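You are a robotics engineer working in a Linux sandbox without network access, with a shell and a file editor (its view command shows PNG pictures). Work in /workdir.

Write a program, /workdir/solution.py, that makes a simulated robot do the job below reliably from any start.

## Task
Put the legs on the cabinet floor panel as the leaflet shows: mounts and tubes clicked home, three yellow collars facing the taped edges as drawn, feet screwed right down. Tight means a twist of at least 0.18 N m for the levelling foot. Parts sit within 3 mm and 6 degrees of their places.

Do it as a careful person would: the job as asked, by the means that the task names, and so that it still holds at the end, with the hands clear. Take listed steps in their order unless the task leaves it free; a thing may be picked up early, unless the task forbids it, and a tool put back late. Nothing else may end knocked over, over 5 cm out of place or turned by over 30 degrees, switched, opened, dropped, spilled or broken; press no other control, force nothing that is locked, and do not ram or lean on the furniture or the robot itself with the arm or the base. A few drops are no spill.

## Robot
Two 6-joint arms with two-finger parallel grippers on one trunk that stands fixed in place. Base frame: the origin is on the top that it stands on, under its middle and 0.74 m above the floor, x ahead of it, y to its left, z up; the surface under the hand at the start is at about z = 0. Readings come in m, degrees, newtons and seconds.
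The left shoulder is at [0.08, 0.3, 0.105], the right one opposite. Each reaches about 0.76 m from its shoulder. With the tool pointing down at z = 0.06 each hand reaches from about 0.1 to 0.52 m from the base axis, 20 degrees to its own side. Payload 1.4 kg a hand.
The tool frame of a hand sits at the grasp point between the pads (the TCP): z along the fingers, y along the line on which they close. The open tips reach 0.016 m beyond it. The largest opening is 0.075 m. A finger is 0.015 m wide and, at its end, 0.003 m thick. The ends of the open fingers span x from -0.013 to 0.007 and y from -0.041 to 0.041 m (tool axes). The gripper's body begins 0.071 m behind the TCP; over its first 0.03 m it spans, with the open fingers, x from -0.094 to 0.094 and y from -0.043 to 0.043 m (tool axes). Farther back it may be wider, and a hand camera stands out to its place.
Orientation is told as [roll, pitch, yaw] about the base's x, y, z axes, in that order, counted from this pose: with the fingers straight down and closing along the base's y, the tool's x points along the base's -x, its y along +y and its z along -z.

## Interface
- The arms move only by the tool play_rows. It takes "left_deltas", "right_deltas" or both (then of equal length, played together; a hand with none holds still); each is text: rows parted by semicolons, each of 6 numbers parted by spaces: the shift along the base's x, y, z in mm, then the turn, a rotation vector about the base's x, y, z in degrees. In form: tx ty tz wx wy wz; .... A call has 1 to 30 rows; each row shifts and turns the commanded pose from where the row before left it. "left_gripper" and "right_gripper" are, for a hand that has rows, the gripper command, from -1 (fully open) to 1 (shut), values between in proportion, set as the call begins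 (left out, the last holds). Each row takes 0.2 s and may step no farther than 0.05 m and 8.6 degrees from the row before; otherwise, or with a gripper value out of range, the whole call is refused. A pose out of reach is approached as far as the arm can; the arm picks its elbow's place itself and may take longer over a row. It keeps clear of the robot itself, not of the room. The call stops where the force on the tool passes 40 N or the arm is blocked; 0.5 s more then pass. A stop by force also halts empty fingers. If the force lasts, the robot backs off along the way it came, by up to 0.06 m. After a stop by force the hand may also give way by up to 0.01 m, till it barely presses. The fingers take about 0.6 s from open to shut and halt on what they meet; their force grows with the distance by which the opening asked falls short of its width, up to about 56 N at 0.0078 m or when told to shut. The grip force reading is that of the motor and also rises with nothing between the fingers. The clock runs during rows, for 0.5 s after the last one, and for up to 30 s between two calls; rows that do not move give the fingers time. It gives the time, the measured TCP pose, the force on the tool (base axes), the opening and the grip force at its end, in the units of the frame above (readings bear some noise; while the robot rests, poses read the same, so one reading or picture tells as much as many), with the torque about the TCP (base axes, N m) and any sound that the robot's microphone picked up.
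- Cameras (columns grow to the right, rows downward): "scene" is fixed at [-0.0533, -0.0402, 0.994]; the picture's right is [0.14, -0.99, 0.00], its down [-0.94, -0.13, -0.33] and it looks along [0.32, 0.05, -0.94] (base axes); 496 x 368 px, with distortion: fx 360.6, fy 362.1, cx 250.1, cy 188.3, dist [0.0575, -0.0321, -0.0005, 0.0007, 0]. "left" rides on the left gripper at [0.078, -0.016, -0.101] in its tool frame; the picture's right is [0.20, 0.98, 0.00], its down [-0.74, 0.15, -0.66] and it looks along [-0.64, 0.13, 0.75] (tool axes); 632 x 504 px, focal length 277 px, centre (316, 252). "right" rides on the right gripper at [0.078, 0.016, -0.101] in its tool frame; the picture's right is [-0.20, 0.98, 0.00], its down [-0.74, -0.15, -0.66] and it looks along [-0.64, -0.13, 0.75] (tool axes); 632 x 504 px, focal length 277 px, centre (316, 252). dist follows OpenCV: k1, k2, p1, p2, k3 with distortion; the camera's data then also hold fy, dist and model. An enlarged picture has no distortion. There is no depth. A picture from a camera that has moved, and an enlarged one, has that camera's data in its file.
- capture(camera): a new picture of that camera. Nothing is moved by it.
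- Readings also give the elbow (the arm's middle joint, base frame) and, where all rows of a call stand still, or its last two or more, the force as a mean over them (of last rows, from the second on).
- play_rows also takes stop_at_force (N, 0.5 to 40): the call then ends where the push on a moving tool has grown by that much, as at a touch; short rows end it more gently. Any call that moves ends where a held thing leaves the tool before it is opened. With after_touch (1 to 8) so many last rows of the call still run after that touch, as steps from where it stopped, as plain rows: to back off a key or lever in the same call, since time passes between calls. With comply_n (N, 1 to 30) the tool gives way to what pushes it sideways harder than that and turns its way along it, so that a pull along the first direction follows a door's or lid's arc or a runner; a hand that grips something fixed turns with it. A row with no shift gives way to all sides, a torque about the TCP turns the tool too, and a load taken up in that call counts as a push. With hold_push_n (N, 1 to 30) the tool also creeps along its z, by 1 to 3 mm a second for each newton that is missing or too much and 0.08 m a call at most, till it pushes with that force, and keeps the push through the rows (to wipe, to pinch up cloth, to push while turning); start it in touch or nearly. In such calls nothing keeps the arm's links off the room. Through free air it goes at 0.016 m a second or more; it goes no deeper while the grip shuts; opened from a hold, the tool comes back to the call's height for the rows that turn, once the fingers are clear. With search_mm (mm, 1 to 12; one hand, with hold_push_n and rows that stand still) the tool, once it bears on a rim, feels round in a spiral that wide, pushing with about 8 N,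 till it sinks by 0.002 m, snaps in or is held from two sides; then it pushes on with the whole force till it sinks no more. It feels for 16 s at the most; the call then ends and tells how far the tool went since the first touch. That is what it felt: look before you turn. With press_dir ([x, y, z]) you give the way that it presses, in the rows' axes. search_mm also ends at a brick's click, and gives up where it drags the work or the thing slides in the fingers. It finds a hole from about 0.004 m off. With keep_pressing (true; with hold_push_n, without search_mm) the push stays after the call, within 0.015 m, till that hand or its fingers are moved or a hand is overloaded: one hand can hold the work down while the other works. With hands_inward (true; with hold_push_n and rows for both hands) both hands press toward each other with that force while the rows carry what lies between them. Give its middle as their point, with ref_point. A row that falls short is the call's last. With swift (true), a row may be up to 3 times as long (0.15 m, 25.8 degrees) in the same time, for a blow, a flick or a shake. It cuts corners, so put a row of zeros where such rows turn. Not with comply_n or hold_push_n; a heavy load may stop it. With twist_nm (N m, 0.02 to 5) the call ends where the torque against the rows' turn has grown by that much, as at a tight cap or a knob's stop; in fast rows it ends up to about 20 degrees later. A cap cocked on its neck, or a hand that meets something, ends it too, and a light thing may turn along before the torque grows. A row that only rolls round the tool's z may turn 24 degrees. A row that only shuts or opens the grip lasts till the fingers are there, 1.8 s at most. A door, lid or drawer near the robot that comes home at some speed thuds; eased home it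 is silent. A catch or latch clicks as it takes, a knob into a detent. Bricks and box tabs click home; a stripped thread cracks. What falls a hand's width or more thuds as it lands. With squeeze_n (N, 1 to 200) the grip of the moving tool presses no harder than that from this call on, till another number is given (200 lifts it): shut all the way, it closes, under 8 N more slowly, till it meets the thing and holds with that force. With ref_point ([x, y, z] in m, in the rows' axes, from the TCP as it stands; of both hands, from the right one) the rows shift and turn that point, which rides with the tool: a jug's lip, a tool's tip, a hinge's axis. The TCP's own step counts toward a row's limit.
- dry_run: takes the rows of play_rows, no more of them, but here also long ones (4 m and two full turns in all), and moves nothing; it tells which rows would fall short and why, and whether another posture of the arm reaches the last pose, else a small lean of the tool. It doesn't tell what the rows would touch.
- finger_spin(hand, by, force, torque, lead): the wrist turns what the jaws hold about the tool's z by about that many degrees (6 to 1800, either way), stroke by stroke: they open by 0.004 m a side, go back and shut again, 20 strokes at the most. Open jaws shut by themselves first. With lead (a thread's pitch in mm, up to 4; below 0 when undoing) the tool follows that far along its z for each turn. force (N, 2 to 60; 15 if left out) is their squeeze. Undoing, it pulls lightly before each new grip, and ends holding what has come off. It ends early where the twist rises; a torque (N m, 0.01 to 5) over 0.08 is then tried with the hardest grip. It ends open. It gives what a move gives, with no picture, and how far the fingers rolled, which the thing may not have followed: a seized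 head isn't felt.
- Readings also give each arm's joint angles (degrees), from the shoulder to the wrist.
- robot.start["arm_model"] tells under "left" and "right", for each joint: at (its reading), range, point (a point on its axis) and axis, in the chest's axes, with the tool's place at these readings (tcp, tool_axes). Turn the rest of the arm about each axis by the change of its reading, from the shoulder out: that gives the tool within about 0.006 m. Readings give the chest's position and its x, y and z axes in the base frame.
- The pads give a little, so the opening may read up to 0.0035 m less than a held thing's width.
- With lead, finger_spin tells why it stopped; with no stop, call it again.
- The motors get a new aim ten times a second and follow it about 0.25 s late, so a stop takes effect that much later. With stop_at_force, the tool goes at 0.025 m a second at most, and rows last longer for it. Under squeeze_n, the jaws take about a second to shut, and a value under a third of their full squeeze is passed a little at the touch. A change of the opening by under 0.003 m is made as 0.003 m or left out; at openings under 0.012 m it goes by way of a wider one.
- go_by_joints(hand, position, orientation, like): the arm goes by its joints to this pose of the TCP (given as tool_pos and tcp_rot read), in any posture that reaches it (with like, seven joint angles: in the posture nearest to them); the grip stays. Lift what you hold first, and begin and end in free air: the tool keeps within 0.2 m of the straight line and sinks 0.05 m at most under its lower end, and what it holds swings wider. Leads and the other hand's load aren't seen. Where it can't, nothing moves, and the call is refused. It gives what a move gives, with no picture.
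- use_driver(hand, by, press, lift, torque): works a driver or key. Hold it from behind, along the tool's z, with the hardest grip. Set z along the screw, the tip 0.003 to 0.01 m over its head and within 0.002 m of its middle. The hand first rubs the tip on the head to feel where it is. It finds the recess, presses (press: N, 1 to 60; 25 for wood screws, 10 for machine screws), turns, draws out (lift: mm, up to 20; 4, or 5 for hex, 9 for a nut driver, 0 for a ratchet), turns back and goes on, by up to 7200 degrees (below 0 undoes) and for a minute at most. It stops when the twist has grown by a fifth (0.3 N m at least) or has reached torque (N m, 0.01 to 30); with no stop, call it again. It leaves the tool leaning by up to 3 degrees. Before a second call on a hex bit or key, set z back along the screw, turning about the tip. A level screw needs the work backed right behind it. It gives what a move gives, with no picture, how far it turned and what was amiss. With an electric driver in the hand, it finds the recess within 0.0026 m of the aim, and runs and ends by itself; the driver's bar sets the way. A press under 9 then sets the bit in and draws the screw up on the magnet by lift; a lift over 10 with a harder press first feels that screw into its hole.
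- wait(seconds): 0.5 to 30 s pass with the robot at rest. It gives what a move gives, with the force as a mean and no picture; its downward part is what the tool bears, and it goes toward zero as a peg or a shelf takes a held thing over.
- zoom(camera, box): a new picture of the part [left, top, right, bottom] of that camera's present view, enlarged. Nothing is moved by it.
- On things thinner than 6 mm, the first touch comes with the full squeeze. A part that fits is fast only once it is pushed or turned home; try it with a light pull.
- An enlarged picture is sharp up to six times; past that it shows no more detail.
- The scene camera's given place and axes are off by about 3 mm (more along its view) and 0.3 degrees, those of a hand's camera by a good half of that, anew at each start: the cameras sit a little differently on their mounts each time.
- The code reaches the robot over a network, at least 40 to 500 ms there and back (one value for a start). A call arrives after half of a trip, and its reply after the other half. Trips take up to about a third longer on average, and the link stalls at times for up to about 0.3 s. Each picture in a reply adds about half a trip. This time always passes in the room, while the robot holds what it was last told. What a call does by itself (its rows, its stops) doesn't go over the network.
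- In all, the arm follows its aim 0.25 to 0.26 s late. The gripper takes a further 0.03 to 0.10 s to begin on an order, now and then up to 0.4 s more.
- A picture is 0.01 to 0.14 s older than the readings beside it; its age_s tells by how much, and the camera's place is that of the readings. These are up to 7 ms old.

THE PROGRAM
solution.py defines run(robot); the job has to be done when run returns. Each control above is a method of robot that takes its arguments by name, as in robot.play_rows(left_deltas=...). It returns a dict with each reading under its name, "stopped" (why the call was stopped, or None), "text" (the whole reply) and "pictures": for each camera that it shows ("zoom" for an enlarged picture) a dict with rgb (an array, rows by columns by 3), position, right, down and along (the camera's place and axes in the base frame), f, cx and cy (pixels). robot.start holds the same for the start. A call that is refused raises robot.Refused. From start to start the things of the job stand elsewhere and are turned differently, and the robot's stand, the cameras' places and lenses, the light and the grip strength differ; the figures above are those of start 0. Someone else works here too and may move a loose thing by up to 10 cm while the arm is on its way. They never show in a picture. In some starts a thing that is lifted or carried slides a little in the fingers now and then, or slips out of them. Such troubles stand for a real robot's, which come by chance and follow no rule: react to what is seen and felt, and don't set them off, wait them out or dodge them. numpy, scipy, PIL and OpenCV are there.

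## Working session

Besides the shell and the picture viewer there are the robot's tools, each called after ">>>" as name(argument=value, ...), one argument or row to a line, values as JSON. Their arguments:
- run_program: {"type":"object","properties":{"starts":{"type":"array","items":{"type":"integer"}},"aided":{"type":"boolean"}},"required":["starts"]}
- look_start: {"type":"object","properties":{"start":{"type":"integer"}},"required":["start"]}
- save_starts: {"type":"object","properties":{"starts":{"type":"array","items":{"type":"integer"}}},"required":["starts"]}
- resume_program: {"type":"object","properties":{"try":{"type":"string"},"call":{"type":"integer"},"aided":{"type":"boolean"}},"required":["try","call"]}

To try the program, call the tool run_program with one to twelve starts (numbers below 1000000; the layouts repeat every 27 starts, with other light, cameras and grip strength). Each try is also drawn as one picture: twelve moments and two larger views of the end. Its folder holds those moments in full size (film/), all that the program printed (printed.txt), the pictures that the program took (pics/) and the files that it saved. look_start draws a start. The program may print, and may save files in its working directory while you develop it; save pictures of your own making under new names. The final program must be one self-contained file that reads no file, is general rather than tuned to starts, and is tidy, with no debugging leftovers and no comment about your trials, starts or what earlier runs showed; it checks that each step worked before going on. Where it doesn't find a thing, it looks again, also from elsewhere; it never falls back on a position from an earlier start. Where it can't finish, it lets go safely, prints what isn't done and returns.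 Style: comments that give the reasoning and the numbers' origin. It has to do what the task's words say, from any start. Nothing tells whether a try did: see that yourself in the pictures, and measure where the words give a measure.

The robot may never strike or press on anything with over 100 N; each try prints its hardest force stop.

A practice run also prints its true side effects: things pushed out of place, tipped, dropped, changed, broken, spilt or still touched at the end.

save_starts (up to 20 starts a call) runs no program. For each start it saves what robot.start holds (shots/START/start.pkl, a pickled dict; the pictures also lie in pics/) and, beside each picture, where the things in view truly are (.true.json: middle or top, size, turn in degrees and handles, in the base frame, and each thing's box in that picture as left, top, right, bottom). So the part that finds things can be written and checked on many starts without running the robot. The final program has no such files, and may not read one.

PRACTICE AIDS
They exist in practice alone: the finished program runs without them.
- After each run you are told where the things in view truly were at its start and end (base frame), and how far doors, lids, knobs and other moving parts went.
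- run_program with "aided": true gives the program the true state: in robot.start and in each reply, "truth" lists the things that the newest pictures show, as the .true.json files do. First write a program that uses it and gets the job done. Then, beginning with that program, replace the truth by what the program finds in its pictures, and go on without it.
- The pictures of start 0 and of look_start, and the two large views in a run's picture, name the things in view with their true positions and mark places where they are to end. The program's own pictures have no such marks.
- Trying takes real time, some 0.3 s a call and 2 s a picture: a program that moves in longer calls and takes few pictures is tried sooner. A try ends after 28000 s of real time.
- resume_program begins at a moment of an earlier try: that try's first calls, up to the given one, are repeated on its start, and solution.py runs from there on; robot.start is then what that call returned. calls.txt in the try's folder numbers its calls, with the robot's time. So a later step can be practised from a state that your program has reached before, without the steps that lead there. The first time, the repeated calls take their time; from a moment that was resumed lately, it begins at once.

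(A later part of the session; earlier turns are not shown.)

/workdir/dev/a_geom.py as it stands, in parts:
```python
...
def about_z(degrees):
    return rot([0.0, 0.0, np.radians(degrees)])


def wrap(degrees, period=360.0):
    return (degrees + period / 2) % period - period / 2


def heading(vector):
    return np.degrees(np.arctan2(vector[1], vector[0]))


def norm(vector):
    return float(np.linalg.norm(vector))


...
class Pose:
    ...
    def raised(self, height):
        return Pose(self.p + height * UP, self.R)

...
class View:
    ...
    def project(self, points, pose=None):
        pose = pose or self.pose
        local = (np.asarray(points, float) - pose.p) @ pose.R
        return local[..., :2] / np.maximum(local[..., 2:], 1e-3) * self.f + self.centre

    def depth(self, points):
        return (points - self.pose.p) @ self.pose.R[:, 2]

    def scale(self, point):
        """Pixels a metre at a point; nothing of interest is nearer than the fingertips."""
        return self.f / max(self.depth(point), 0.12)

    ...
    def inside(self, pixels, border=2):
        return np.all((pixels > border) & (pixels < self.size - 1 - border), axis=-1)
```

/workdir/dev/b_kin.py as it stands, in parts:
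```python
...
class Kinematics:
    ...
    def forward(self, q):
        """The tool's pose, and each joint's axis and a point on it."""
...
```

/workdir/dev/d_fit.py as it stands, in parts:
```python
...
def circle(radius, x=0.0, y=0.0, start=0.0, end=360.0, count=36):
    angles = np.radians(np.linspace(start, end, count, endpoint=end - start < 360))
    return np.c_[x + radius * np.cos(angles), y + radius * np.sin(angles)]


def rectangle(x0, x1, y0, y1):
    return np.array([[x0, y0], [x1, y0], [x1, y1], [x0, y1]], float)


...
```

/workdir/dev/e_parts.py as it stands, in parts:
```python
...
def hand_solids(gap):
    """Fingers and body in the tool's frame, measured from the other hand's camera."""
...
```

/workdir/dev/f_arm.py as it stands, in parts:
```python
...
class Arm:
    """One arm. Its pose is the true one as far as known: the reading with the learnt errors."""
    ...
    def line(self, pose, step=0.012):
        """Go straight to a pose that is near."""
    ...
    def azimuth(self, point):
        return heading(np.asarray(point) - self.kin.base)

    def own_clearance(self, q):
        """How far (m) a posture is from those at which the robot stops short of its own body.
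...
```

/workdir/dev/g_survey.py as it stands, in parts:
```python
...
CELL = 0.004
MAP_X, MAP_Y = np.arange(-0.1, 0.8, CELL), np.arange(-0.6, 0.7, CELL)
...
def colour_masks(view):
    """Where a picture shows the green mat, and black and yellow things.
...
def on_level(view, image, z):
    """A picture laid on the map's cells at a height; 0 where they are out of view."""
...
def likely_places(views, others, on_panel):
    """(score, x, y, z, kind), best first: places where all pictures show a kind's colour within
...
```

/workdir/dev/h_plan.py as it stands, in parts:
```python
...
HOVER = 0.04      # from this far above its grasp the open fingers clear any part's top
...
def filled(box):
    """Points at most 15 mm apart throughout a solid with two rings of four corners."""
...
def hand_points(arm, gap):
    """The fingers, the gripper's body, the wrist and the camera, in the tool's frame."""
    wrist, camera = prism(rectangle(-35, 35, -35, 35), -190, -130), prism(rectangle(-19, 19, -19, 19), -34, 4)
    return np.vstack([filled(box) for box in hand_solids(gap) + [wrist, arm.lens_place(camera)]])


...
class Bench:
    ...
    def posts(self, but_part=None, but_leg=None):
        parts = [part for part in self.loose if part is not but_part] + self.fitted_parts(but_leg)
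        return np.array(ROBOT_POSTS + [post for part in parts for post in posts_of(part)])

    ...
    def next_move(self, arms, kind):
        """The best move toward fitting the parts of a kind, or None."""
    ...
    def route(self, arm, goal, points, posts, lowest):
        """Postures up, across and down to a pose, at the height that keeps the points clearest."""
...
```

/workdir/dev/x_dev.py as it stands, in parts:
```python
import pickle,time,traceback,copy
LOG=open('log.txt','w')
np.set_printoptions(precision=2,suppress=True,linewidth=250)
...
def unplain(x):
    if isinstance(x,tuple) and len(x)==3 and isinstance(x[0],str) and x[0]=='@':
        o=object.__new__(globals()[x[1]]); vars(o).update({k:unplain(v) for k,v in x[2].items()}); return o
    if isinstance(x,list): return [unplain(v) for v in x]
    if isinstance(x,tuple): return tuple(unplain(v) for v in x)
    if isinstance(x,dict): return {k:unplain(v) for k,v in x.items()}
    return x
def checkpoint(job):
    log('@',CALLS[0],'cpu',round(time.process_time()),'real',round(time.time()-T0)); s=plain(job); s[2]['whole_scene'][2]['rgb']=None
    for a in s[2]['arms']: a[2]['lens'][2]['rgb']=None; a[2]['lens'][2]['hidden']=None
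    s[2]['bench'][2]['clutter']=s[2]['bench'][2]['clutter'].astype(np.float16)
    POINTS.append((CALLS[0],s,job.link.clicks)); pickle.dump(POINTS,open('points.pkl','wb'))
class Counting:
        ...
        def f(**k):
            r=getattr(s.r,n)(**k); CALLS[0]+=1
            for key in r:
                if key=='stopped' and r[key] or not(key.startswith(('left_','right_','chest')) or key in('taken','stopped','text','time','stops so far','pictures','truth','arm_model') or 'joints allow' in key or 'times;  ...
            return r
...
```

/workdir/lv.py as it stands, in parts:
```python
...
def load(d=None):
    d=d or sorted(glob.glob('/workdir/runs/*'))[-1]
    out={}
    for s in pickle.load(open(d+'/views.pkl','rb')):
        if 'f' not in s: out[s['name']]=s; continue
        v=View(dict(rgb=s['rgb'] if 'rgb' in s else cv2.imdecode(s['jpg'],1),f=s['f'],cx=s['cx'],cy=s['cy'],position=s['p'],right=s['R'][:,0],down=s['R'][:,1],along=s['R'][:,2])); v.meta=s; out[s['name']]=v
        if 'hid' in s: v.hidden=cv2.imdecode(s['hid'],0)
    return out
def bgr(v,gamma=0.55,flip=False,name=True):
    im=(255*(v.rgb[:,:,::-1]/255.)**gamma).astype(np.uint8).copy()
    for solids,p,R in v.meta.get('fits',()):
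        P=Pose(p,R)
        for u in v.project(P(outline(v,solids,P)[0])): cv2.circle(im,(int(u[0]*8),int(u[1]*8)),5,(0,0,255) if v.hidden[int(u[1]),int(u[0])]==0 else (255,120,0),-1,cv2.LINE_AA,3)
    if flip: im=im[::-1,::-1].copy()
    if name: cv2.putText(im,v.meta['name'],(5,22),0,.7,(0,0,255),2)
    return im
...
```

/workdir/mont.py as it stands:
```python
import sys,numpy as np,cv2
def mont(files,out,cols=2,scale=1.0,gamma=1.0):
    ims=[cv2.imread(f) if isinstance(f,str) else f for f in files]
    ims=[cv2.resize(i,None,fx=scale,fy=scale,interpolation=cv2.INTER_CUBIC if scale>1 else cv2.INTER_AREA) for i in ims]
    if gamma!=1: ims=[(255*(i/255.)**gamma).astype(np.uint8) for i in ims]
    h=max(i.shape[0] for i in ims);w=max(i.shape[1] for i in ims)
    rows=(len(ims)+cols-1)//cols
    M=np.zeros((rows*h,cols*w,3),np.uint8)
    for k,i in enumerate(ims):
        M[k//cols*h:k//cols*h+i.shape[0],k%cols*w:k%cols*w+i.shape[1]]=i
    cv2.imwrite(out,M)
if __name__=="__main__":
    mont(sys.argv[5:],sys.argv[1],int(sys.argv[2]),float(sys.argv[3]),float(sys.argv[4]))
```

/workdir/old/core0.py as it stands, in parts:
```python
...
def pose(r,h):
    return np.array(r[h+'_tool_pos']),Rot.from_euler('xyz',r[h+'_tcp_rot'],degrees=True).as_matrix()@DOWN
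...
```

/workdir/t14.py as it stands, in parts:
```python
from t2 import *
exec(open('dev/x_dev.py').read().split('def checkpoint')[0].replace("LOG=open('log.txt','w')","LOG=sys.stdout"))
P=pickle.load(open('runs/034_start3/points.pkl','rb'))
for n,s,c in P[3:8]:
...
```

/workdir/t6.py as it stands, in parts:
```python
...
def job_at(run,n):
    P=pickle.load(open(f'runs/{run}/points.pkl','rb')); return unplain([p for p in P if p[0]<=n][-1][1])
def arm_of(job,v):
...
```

```bash
cd /workdir; cat > t17.py <<'E'
from lv import *
from scipy.optimize import minimize
from scipy.special import expit,logsumexp
X,Y=pickle.load(open('v/dry.pkl','rb')); Y=(Y>0)*1
st=pickle.load(open('shots/1/start.pkl','rb')); L=Arm(None,'left',st)
own=np.array([L.own_clearance(q) for q in X])
keep=(Y==1)|(np.random.default_rng(0).random(len(Y))<.5); X,Y,own=X[keep],Y[keep],own[keep]
F=[L.kin.forward(q) for q in X]
TP=np.array([f[0].p for f in F]);TR=np.array([f[0].R for f in F]);AT=np.array([f[2] for f in F]);AX=np.array([f[1] for f in F])
base=L.kin.base*[1,1,0]
U=AT[:,2]-AT[:,1]; U/=np.linalg.norm(U,axis=1)[:,None]; W=AX[:,1]; N=np.cross(W,U)
RAD=np.cross(W,[0,0,1.])
def pts(P): return TP[:,None]+np.einsum('nij,kj->nki',TR,P)
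def box(l,c,h):
    d=np.abs(l-c)-h; return np.linalg.norm(np.maximum(d,0),axis=-1)+np.minimum(d.max(-1),0)
hand=np.vstack([filled(b) for b in hand_solids(.075)]); 
cam=L.lens_place.p
def show(name,d):
    print(name)
    for lo in np.arange(-.01,.07,.005):
        s=(d>=lo)&(d<lo+.005); print('  ',round(lo,3),np.bincount(Y[s],minlength=2))
def model(x,detail=False):
    x=x/1000
    S=x[:28].reshape(7,4); P=pts(S[:,:3]); r=S[:,3]
    rel=P-AT[:,1][:,None]; lu=np.stack([(rel*v[:,None]).sum(-1) for v in (U,W,N)],-1)
    du=np.sqrt(np.maximum(x[28]-lu[...,0],0)**2+(lu[...,1]-x[29])**2+(lu[...,2]-x[30])**2)-r
    rb=P-base; ds=np.sqrt(rb[...,0]**2+rb[...,1]**2+np.maximum(rb[...,2]-x[31],0)**2)-r-x[32]
    dp=box(rb,np.array([0,0,0.]),np.abs(x[33:36]))-r+x[36]
    d=np.concatenate([du,ds,dp],1)
    return d if detail else -logsumexp(-d/.001,axis=1)*.001
x0=np.array([80,-20,-110,62, 80,-20,-160,62, 0,-60,-70,55, 0,60,-70,55, -70,-50,-70,55, -70,50,-70,55, 0,0,0,55, 0,0,0,60,8,36,100,20,40.])
def loss(x):
    z=-model(x)/.002; return np.mean(np.logaddexp(0,z)-Y*z)+1e-6*((x-x0)**2).sum()
r=minimize(loss,x0,method='L-BFGS-B',options=dict(maxiter=120,eps=1e-3)); x=r.x
print(r.fun);print(x[:28].reshape(7,4),x[28:])
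d=model(x); 
for lo in np.arange(-.02,.03,.003):
    s=(d>=lo)&(d<lo+.003); print('  ',round(lo,3),np.bincount(Y[s],minlength=2))
print(np.bincount(model(x,1).argmin(1)[Y==1],minlength=21).reshape(3,7))
E
time python3 t17.py
```

```text
0.18095032972332867
[[  70.05  -17.13 -100.42   52.48]
 [  73.41  -19.41 -170.24   78.63]
 [   4.53  -55.4   -50.32   48.62]
 [   0.15   57.46  -53.11   48.05]
 [ -73.91  -40.52  -61.76   70.32]
 [ -51.71   44.33  -62.47   62.39]
 [ -28.69    0.51  -11.63   89.48]] [-1.69  0.8   6.61 78.41 30.13 10.41 88.12 14.47  4.31]
   -0.02 [ 1 98]
   -0.017 [  2 115]
   -0.014 [  1 118]
   -0.011 [  5 188]
   -0.008 [ 17 244]
   -0.005 [ 59 340]
   -0.002 [197 233]
   0.001 [328  70]
   0.004 [377  46]
   0.007 [379  25]
   0.01 [401   7]
   0.013 [382   1]
   0.016 [357   0]
   0.019 [356   0]
   0.022 [321   0]
   0.025 [283   0]
   0.028 [231   0]
[[132 336  74  77  18  38  44]
 [233   9 168 196  31  27  50]
 [  0   0   0   0  11   2 387]]
real	1m30.433s
user	1m18.997s
sys	0m23.473s
```

```bash
cd /workdir; cat > t18.py <<'E'
from lv import *
D=pickle.load(open('runs/035_start1/dry.pkl','rb'))
st=pickle.load(open('shots/1/start.pkl','rb'))
L=Arm(None,'left',st)
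im=np.full((3*420,3*520,3),255,np.uint8)
for path,t,p,R in D:
    m=re.search(r"fall short: row ([\d, ]+)",t); rows=list(map(int,re.findall(r'\d+',m[1]))) if m else []
    ok=not rows or max(rows)<15
    r=norm((p-L.kin.base)[:2]); az=L.azimuth(p); yaw=heading(R[:,1])-90; turn=wrap(yaw-az); lean=np.degrees(np.arcsin(R[:,2]@about_z(yaw)[:,0]))
    i=0 if r<.103 else 1 if r<.122 else 2; j=0 if az<-45 else 1 if az<-15 else 2
    c=(int(j*520+260+2*turn),int(i*420+210-4*lean))
    cv2.circle(im,c,4,(0,160,0) if ok else (0,0,255),-1 if L.own_clearance(path[-1])>0 else 1)
for i in range(3):
  for j in range(3):
    cv2.line(im,(j*520,i*420+210),(j*520+520,i*420+210),(0,0,0)); cv2.line(im,(j*520+260,i*420),(j*520+260,i*420+420),(0,0,0)); cv2.rectangle(im,(j*520,i*420),(j*520+520,i*420+420),(200,0,0),2)
cv2.imwrite('v/a.png',im)
E
python3 t18.py
```

```text
(no output)
```

View /workdir/v/a.png

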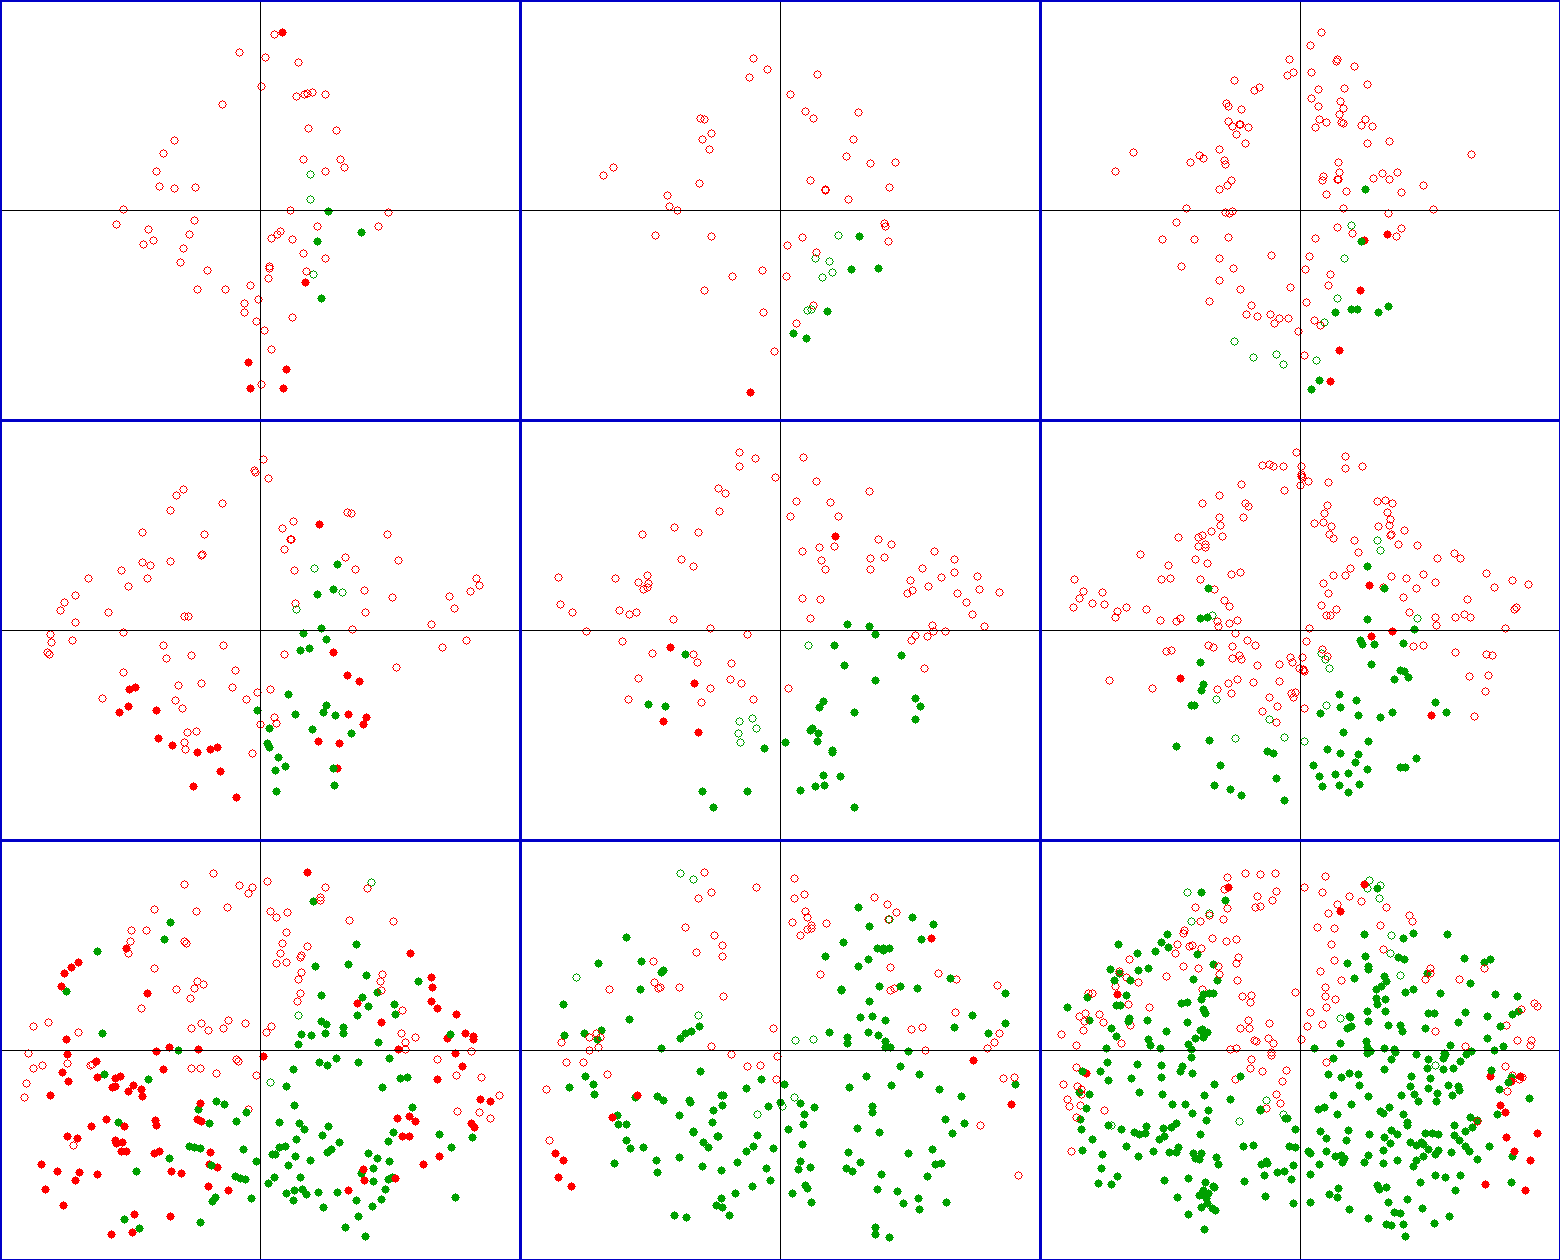

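```bash
cd /workdir; cat > t19.py <<'E'
from t2 import *
exec(open('dev/x_dev.py').read().split('def checkpoint')[0].replace("LOG=open('log.txt','w')","LOG=open('/dev/null','w')"))
def show(run,idx):
    P=pickle.load(open(f'runs/{run}/points.pkl','rb'))
    for i in idx:
        n,s,c=P[i]; job=unplain(s); b=job.bench; b.clutter=b.clutter.astype(float)
        m=b.next_move(job.arms,'mount'); a=m.arm
        r=b.route(a,(m.part.pose*m.grasp).raised(HOVER),hand_points(a,.062),b.posts(),.17)
        print(run,n,m.part.pose.p*1000,m.cost)
        for k,q in enumerate(r[1]+r[2]):
            T,ax,at=a.kin.forward(q); print('  ',k+1,np.degrees(q).round(),'elbow',(at[2]*1000).round(),'wrist',(at[3]*1000).round(),(at[4]*1000).round(),(T.p*1000).round())
show('034_start3',[3,4]); show('034_start4',[2]); show('034_start9',[2])
E
python3 t19.py
```

```text
034_start3 166 [123.21 194.47  -1.14] 0.4218071517193104
   1 [ 44. -30. 113.  83.  92.  14.] elbow [-21. 378. 333.] wrist [148. 214. 424.] [189. 175. 362.] [158. 198. 180.]
   2 [ 44. -34. 115.  83.  91.  19.] elbow [-32. 387. 325.] wrist [137. 226. 420.] [179. 186. 360.] [148. 201. 177.]
   3 [ 43. -37. 118.  83.  90.  23.] elbow [-42. 396. 315.] wrist [126. 238. 416.] [170. 197. 357.] [139. 204. 174.]
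   4 [ 43. -41. 120.  83.  90.  27.] elbow [-53. 404. 304.] wrist [116. 249. 410.] [161. 207. 353.] [130. 207. 170.]
   5 [ 46. -34. 121.  83.  93.  30.] elbow [-29. 393. 323.] wrist [138. 219. 396.] [173. 182. 330.] [131. 207. 152.]
   6 [ 48. -30. 124.  82.  94.  31.] elbow [-15. 383. 334.] wrist [152. 198. 377.] [181. 165. 306.] [131. 207. 133.]
   7 [ 48. -30. 129.  78.  94.  31.] elbow [-16. 385. 333.] wrist [151. 198. 357.] [181. 165. 286.] [130. 207. 113.]
   8 [ 48. -31. 133.  74.  94.  31.] elbow [-17. 386. 332.] wrist [151. 198. 337.] [181. 164. 266.] [130. 207.  93.]
   9 [ 48. -31. 138.  69.  95.  31.] elbow [-16. 386. 332.] wrist [151. 197. 317.] [180. 164. 246.] [130. 207.  73.]
034_start3 193 [123.17 194.44  -0.55] 0.4231498347453646
   1 [ 38. -38. 117.  83.  89.  24.] elbow [-54. 388. 312.] wrist [127. 249. 418.] [175. 211. 361.] [145. 209. 178.]
   2 [ 43. -41. 120.  83.  90.  27.] elbow [-53. 403. 305.] wrist [116. 249. 411.] [161. 207. 353.] [130. 207. 171.]
   3 [ 46. -34. 121.  83.  93.  30.] elbow [-29. 393. 323.] wrist [138. 219. 397.] [173. 182. 331.] [130. 207. 153.]
   4 [ 48. -30. 124.  82.  94.  31.] elbow [-15. 383. 334.] wrist [152. 198. 378.] [181. 165. 306.] [130. 207. 134.]
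   5 [ 48. -30. 129.  78.  94.  31.] elbow [-16. 385. 333.] wrist [151. 198. 358.] [181. 165. 287.] [130. 207. 114.]
   6 [ 48. -31. 133.  74.  94.  31.] elbow [-17. 386. 332.] wrist [151. 198. 338.] [181. 165. 267.] [130. 207.  94.]
   7 [ 48. -31. 138.  69.  95.  32.] elbow [-16. 386. 332.] wrist [151. 198. 318.] [180. 164. 247.] [130. 207.  74.]
034_start4 133 [247.9  352.29  -0.46] 1.6367554826045791
   1 [17. 31. 53. 83. 91. 19.] elbow [208. 254. 332.] wrist [435. 183. 416.] [487. 167. 353.] [442. 168. 173.]
   2 [15. 27. 58. 83. 92. 23.] elbow [194. 265. 341.] wrist [424. 204. 424.] [476. 190. 360.] [432. 190. 180.]
   3 [12. 22. 63. 83. 93. 28.] elbow [178. 274. 349.] wrist [411. 223. 430.] [463. 212. 366.] [420. 210. 186.]
   4 [10. 18. 67. 83. 95. 33.] elbow [161. 283. 356.] wrist [397. 242. 436.] [449. 233. 371.] [407. 230. 191.]
   5 [ 7. 14. 72. 83. 96. 38.] elbow [143. 289. 361.] wrist [381. 259. 439.] [433. 252. 374.] [392. 248. 195.]
   6 [ 5. 10. 76. 83. 97. 43.] elbow [125. 295. 365.] wrist [364. 275. 442.] [416. 270. 376.] [377. 266. 197.]
   7 [ 2.  6. 81. 83. 99. 47.] elbow [106. 298. 368.] wrist [346. 289. 443.] [398. 287. 377.] [361. 282. 198.]
   8 [ -0.   1.  86.  83. 100.  52.] elbow [ 86. 300. 369.] wrist [328. 301. 442.] [379. 301. 376.] [344. 296. 197.]
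   9 [ -3.  -3.  90.  83. 102.  57.] elbow [ 67. 300. 369.] wrist [308. 312. 440.] [360. 315. 374.] [326. 310. 195.]
   10 [ -5.  -7.  95.  83. 103.  62.] elbow [ 48. 299. 367.] wrist [289. 321. 437.] [340. 326. 370.] [308. 322. 192.]
   11 [ -8. -11.  99.  83. 104.  67.] elbow [ 29. 296. 364.] wrist [269. 329. 432.] [319. 336. 365.] [290. 333. 187.]
   12 [-10. -15. 104.  83. 106.  71.] elbow [ 10. 291. 359.] wrist [250. 335. 426.] [299. 344. 359.] [272. 343. 181.]
   13 [-13. -20. 108.  83. 107.  76.] elbow [ -7. 285. 354.] wrist [231. 339. 419.] [279. 350. 351.] [254. 352. 174.]
   14 [-13. -18. 112.  81. 107.  76.] elbow [  1. 286. 356.] wrist [243. 342. 399.] [288. 353. 330.] [254. 352. 154.]
   15 [-13. -18. 117.  76. 107.  76.] elbow [ -2. 286. 355.] wrist [243. 342. 379.] [288. 353. 310.] [254. 352. 134.]
   16 [-13. -19. 121.  72. 107.  76.] elbow [ -3. 285. 355.] wrist [243. 342. 360.] [288. 353. 290.] [254. 352. 114.]
   17 [-13. -19. 126.  67. 107.  76.] elbow [ -3. 286. 355.] wrist [243. 342. 340.] [288. 353. 270.] [253. 352.  94.]
   18 [-13. -18. 130.  62. 107.  76.] elbow [ -1. 286. 356.] wrist [243. 342. 319.] [288. 353. 250.] [253. 352.  74.]
034_start9 154 [207.97 308.12   0.13] 0.3934678573811453
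   1 [ 41.   1.  89.  82.  91. -22.] elbow [ 78. 284. 369.] wrist [264. 124. 428.] [301.  92. 360.] [270. 145. 185.]
   2 [ 37.  -2.  91.  82.  91. -17.] elbow [ 70. 292. 369.] wrist [267. 146. 430.] [306. 117. 362.] [270. 165. 187.]
   3 [ 33.  -4.  93.  82.  92. -12.] elbow [ 61. 299. 368.] wrist [267. 168. 432.] [309. 141. 364.] [268. 184. 188.]
   4 [28. -7. 95. 82. 92. -7.] elbow [ 51. 305. 367.] wrist [265. 189. 433.] [309. 165. 366.] [265. 202. 189.]
   5 [24. -9. 97. 82. 92. -2.] elbow [ 40. 309. 366.] wrist [262. 209. 433.] [308. 188. 367.] [261. 218. 189.]
   6 [ 20. -12.  99.  83.  93.   3.] elbow [ 29. 311. 364.] wrist [256. 227. 433.] [305. 210. 367.] [256. 234. 189.]
   7 [ 16. -14. 101.  83.  93.   8.] elbow [ 17. 312. 361.] wrist [250. 245. 433.] [300. 230. 367.] [251. 248. 189.]
   8 [ 12. -17. 103.  83.  93.  12.] elbow [  6. 311. 358.] wrist [241. 261. 432.] [293. 250. 367.] [244. 261. 188.]
   9 [  8. -19. 105.  83.  94.  17.] elbow [ -6. 309. 354.] wrist [232. 276. 431.] [285. 268. 366.] [238. 273. 186.]
   10 [  4. -22. 107.  83.  94.  22.] elbow [-17. 305. 350.] wrist [222. 289. 429.] [276. 285. 364.] [231. 284. 184.]
   11 [ -0. -24. 109.  83.  94.  27.] elbow [-28. 299. 346.] wrist [211. 301. 426.] [265. 301. 363.] [224. 293. 182.]
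   12 [ -4. -27. 111.  83.  95.  32.] elbow [-38. 292. 341.] wrist [199. 310. 424.] [254. 315. 360.] [217. 302. 180.]
   13 [ -8. -29. 113.  83.  95.  37.] elbow [-48. 284. 335.] wrist [187. 319. 420.] [242. 327. 357.] [210. 310. 177.]
   14 [ -8. -25. 116.  82.  96.  38.] elbow [-31. 287. 344.] wrist [213. 321. 401.] [261. 327. 332.] [210. 310. 156.]
   15 [ -8. -26. 121.  78.  96.  38.] elbow [-35. 287. 342.] wrist [213. 321. 381.] [261. 327. 312.] [210. 310. 136.]
   16 [ -8. -26. 126.  73.  96.  38.] elbow [-37. 287. 341.] wrist [212. 321. 361.] [261. 327. 292.] [210. 310. 116.]
   17 [ -8. -27. 130.  69.  96.  38.] elbow [-38. 287. 341.] wrist [212. 321. 341.] [261. 327. 272.] [210. 310.  96.]
   18 [ -8. -26. 135.  64.  96.  38.] elbow [-37. 287. 341.] wrist [212. 321. 321.] [260. 327. 252.] [210. 310.  76.]
```

```bash
cd /workdir; grep -n "survey\|TROUBLE" runs/034_start12/log.txt | cut -c1-330 | head -8;  grep -n "survey\|TROUBLE" runs/034_start10/log.txt | cut -c1-330 | head -8; python3 - <<'E'
from lv import *
V=load('runs/034_start12')
names=[n for n in V if 'survey' in n]
tags=sorted({int(n.split('s')[0]) for n in names}); print(tags)
sel=[n for n in names if n.startswith(f'{tags[1]}s')]
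ims=[]
for n in sel:
    v=V[n]; im=bgr(v,name=False); p=np.array([.153,.447,.02])
    im[v.hidden>0]=im[v.hidden>0]*[1,.7,.7]
    if v.depth(p)>.03 and v.inside(v.project(p)):
        cv2.circle(im,tuple(np.round(v.project(p)).astype(int).tolist()),int(.05*v.scale(p)),(0,0,255),2); cv2.putText(im,n,(5,22),0,.7,(0,0,255),2); ims.append(im)
mont(ims,'v/a.png',4,.75)
E
```

```text
5:survey 15 15 [('c', 496, 238, 2), ('c', 429, 439, 0), ('c', 399, 318, 1), ('t', 369, -44, 0), ('m', 194, 354, 0), ('m', 298, 353, 0), ('m', 154, 449, 1), ('t', 491, -56, 0), ('t', 477, -167, 0), ('f', 216, -43, 0), ('f', 281, -145, 0), ('t', 377, -147, -1), ('f', 294, -44, 0), ('m', 322, 456, -1), ('f', 165, -123, -1)]
28:TROUBLE a mount isn't where it was
31:survey 13 14 [('c', 497, 237, -1), ('c', 428, 439, 0), ('c', 399, 319, 1), ('m', 274, 333, 0), ('t', 368, -44, -1), ('t', 492, -56, -1), ('m', 321, 455, 0), ('t', 376, -146, -1), ('f', 281, -145, -1), ('t', 477, -166, -1), ('f', 294, -44, 0), ('f', 217, -43, -1), ('f', 166, -123, -1)]
32:survey 13 14 [('c', 495, 238, 2), ('c', 428, 439, 0), ('c', 398, 319, 1), ('m', 274, 333, 0), ('t', 477, -166, 0), ('t', 492, -56, 0), ('t', 369, -44, -2), ('m', 321, 455, 0), ('t', 376, -146, -1), ('f', 165, -123, -1), ('f', 217, -43, -1), ('f', 294, -44, -1), ('f', 281, -145, -2)]
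60:TROUBLE there is no mount within reach
63:survey 11 12 [('c', 497, 237, 0), ('c', 428, 439, 0), ('c', 399, 319, 0), ('t', 367, -43, 0), ('t', 491, -56, 0), ('t', 375, -145, 0), ('t', 476, -166, -1), ('f', 280, -144, 1), ('f', 293, -43, 1), ('f', 166, -122, 0), ('f', 217, -43, 0)]
64:survey 11 12 [('c', 496, 238, 1), ('c', 428, 438, 1), ('c', 398, 319, 1), ('t', 476, -166, 0), ('t', 492, -54, -1), ('t', 368, -43, -2), ('t', 376, -146, -1), ('f', 165, -122, -1), ('f', 217, -43, 0), ('f', 281, -145, -1), ('f', 294, -43, 0)]
65:TROUBLE there is no mount within reach
5:survey 15 15 [('c', 484, 276, 1), ('c', 418, 324, -1), ('c', 417, 252, 1), ('m', 272, 336, 0), ('t', 491, -139, 1), ('m', 148, 338, -1), ('t', 379, -155, 0), ('m', 284, 254, 0), ('f', 287, -149, 0), ('t', 375, -250, -1), ('f', 106, -122, -2), ('t', 488, -231, 0), ('f', 255, -261, 0), ('f', 201, -179, -2), ('m', 164, 257, -1)]
20:TROUBLE a mount isn't where it was
23:survey 13 14 [('c', 420, 323, -1), ('c', 485, 278, 1), ('f', 288, -149, 0), ('t', 375, -249, 0), ('t', 492, -140, 0), ('t', 381, -156, -2), ('f', 255, -260, 1), ('f', 106, -122, -2), ('m', 245, 286, 0), ('f', 201, -179, 0), ('t', 489, -231, 0), ('m', 148, 338, 0), ('m', 165, 257, -1)]
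24:survey 13 14 [('c', 419, 322, 1), ('c', 486, 275, 1), ('t', 492, -139, 0), ('t', 373, -249, 1), ('t', 379, -155, 1), ('t', 489, -231, 0), ('m', 149, 337, 0), ('m', 246, 286, -1), ('f', 201, -178, 0), ('f', 106, -122, -1), ('m', 165, 257, 0), ('f', 287, -149, 0), ('f', 255, -260, 1)]
27:TROUBLE a collar isn't where it was
30:survey 13 14 [('c', 485, 278, 0), ('c', 419, 323, 0), ('f', 287, -149, 0), ('t', 374, -249, 0), ('t', 491, -140, 0), ('t', 380, -155, 0), ('f', 255, -260, 0), ('f', 106, -122, -1), ('m', 245, 286, -1), ('f', 201, -179, 0), ('t', 488, -231, 0), ('m', 149, 337, 0), ('m', 165, 257, -1)]
31:survey 13 14 [('c', 419, 322, 0), ('c', 484, 275, 2), ('t', 379, -155, 0), ('t', 492, -139, 0), ('t', 374, -249, 1), ('t', 489, -231, 0), ('m', 149, 337, 0), ('m', 245, 286, -1), ('f', 106, -122, -1), ('f', 201, -178, 0), ('m', 165, 256, 0), ('f', 287, -149, 1), ('f', 255, -260, 0)]
[60, 173, 292, 343, 394, 445, 496, 547, 598, 649, 700, 751, 802]
```

View /workdir/v/a.png

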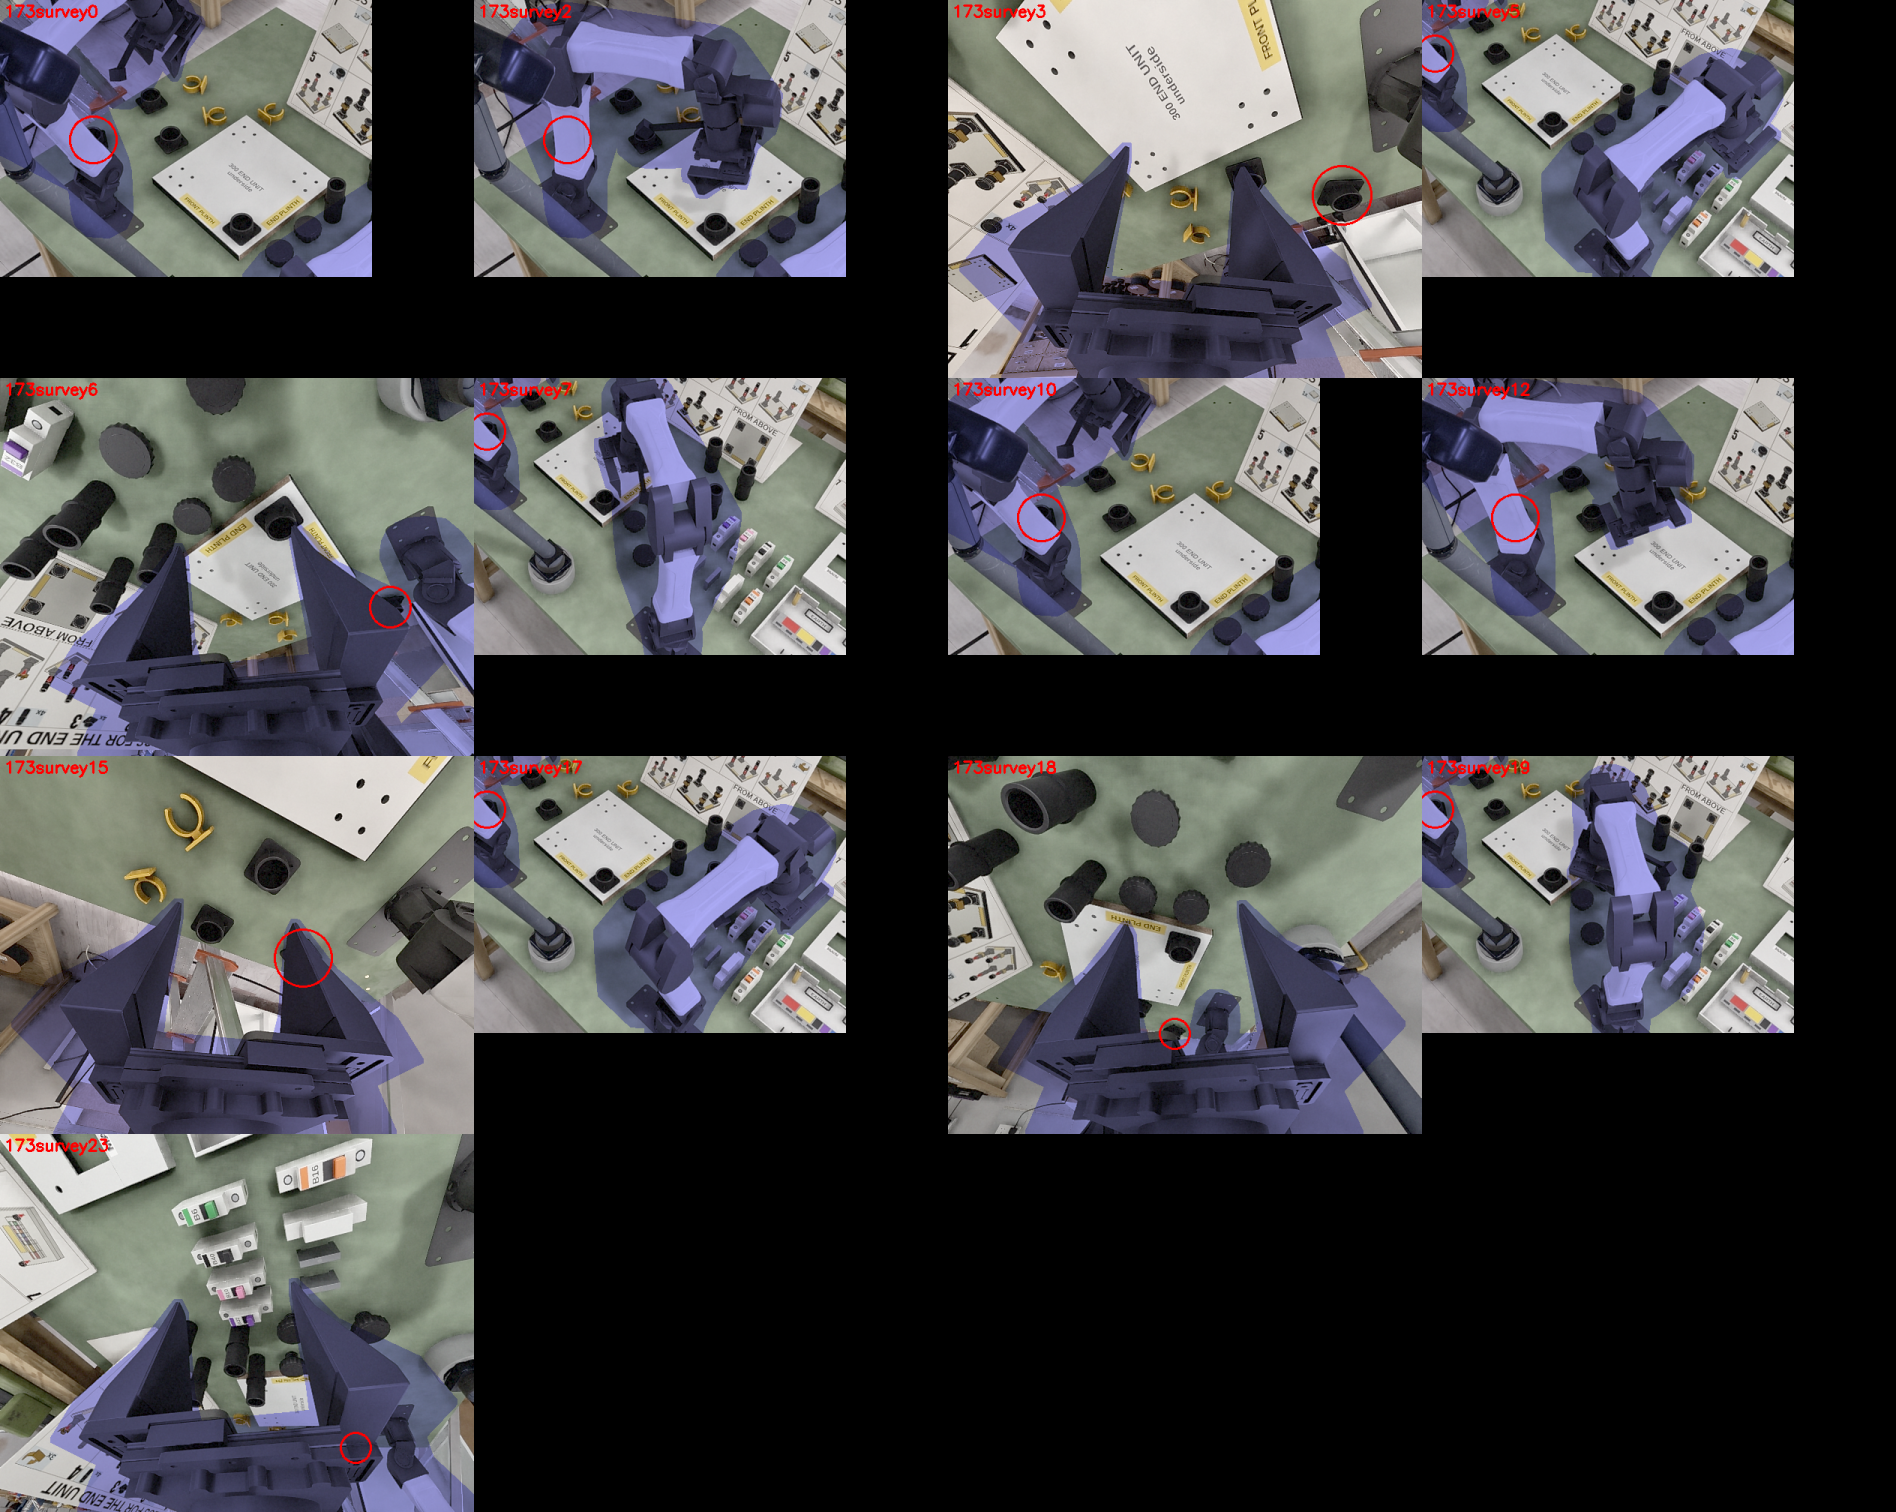

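```bash
cd /workdir; python3 - <<'E'
from lv import *
V=load('runs/034_start10')
names=[n for n in V if 'survey' in n]
tags=sorted({int(n.split('s')[0]) for n in names}); print(tags,[n for n in V if 'survey' not in n])
sel=[n for n in names if n.startswith(f'{tags[1]}s')]+[n for n in V if 'gone' in n]
ims=[]
for n in sel:
    v=V[n]; im=bgr(v,name=False); p=np.array([.417,.252,.01])
    im[v.hidden>0]=im[v.hidden>0]*[1,.7,.7]
    if v.depth(p)>.03 and v.inside(v.project(p)) and (not v.hidden[tuple(v.project(p).astype(int)[::-1])] or 'gone' in n):
        cv2.circle(im,tuple(np.round(v.project(p)).astype(int).tolist()),int(.05*v.scale(p)),(0,0,255),1); cv2.putText(im,n,(5,22),0,.7,(0,0,255),2); ims.append(im)
mont(ims,'v/a.png',4,.75)
E
```

```text
[60, 151, 211] ['22shotsleft', '40shotsright', '67loose', '79held', '80panel', '99loose', '158loose', '159gone', '217loose', '228held', '229panel', '248loose', '260held', '261panel', '281loose', '292held']
```

View /workdir/v/a.png

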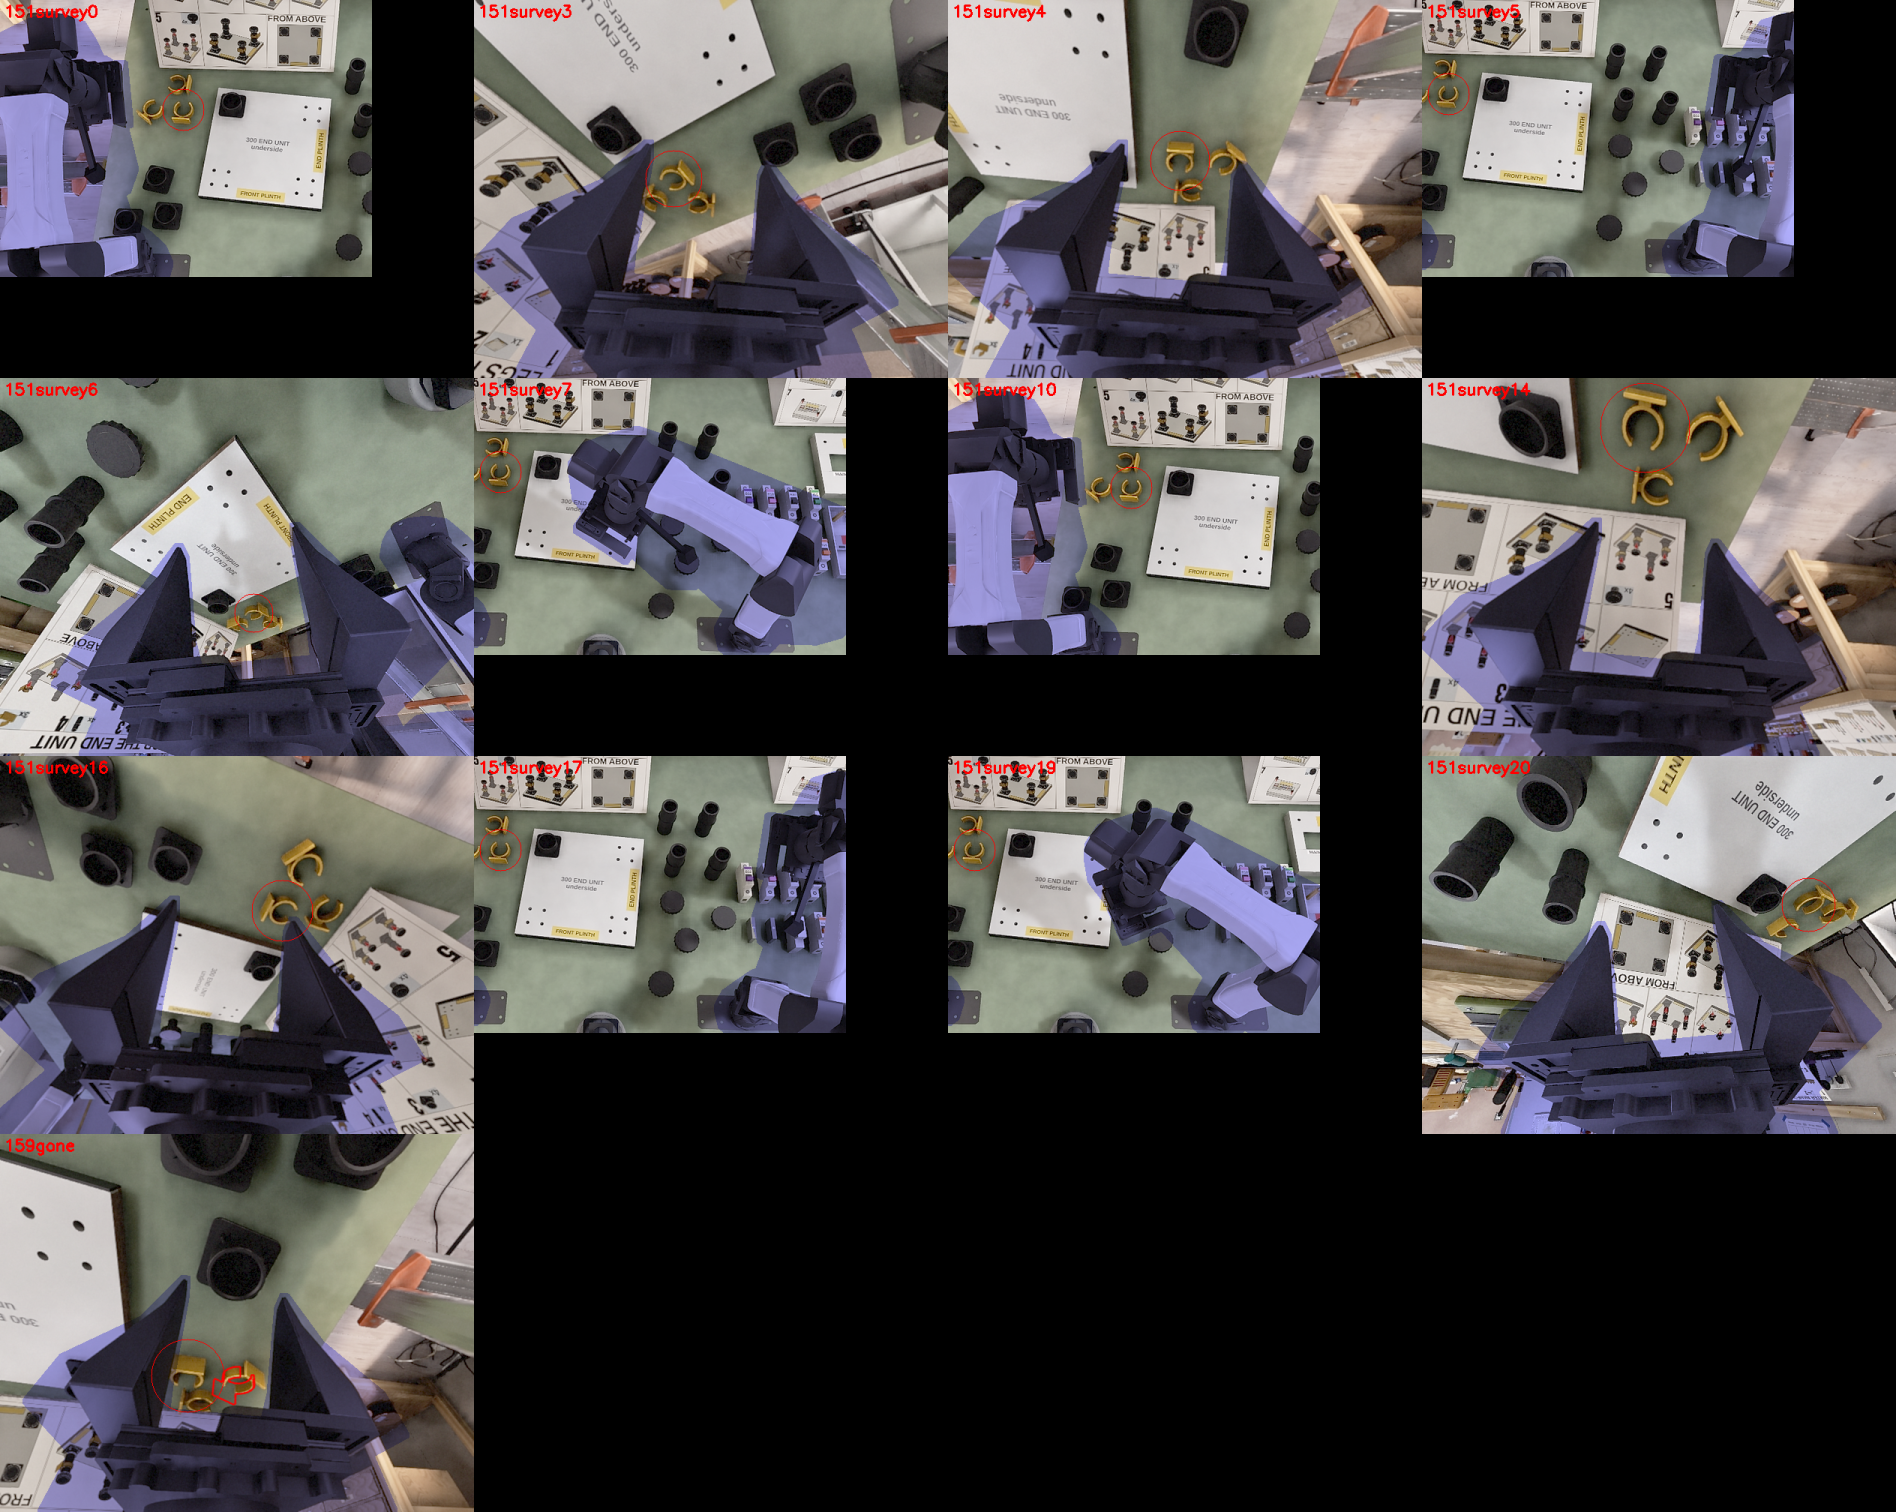

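```bash
cd /workdir; cat > t20.py <<'E'
from lv import *
def surveys(run):
    V=load(run); names=[n for n in V if 'survey' in n]
    tags=sorted({int(n.split('s')[0]) for n in names})
    return {t:[V[n] for n in names if n.startswith(f'{t}s')] for t in tags}
if __name__=='__main__':
  S=surveys('runs/034_start10'); ims=[]
  for t,views in S.items():
    for z in (.004,.008,.012,.02):
        v=np.zeros((len(MAP_X),len(MAP_Y)));s=v.copy()
        for view in views:
            clear=view.hidden==0; s+=on_level(view,clear,z); v+=on_level(view,colour_masks(view)['yellow']&clear,z)
        f=(v/(s+.1))**2; i,j=int((.45-MAP_X[0])/CELL),int((.28-MAP_Y[0])/CELL)
        ims.append(cv2.cvtColor(cv2.resize((255*f[i-25:i+25,j-25:j+25][::-1,::-1]).astype(np.uint8),(400,400),interpolation=cv2.INTER_NEAREST),cv2.COLOR_GRAY2BGR))
    print(t,[(round(float(a),2),round(1000*x),round(1000*y)) for a,x,y,z,k in likely_places(views,[],np.zeros(v.shape,bool)) if k=='collar'])
  mont(ims,'v/a.png',4,1)
E
python3 t20.py
```

```text
60 [(0.83, 488, 268), (0.81, 412, 332), (0.76, 424, 256), (0.76, 424, 296), (0.76, 448, 276), (0.25, 220, 88), (0.25, 216, 40), (0.2, 356, -68), (0.16, 300, -64), (0.15, 492, 520)]
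151 [(0.8, 424, 300), (0.8, 416, 328), (0.79, 488, 268), (0.33, 296, 452), (0.3, 252, 444), (0.28, 272, -560), (0.25, 220, 88), (0.25, 216, 40), (0.22, 272, -600), (0.2, 352, -64), (0.17, 772, 668)]
211 [(0.8, 424, 296), (0.8, 416, 328), (0.79, 488, 268), (0.34, 292, 448), (0.31, 272, -560), (0.31, 252, 444), (0.25, 220, 88), (0.24, 216, 40), (0.21, 272, -600), (0.19, 352, -68), (0.16, 320, -556), (0.16, 772, 664)]
```

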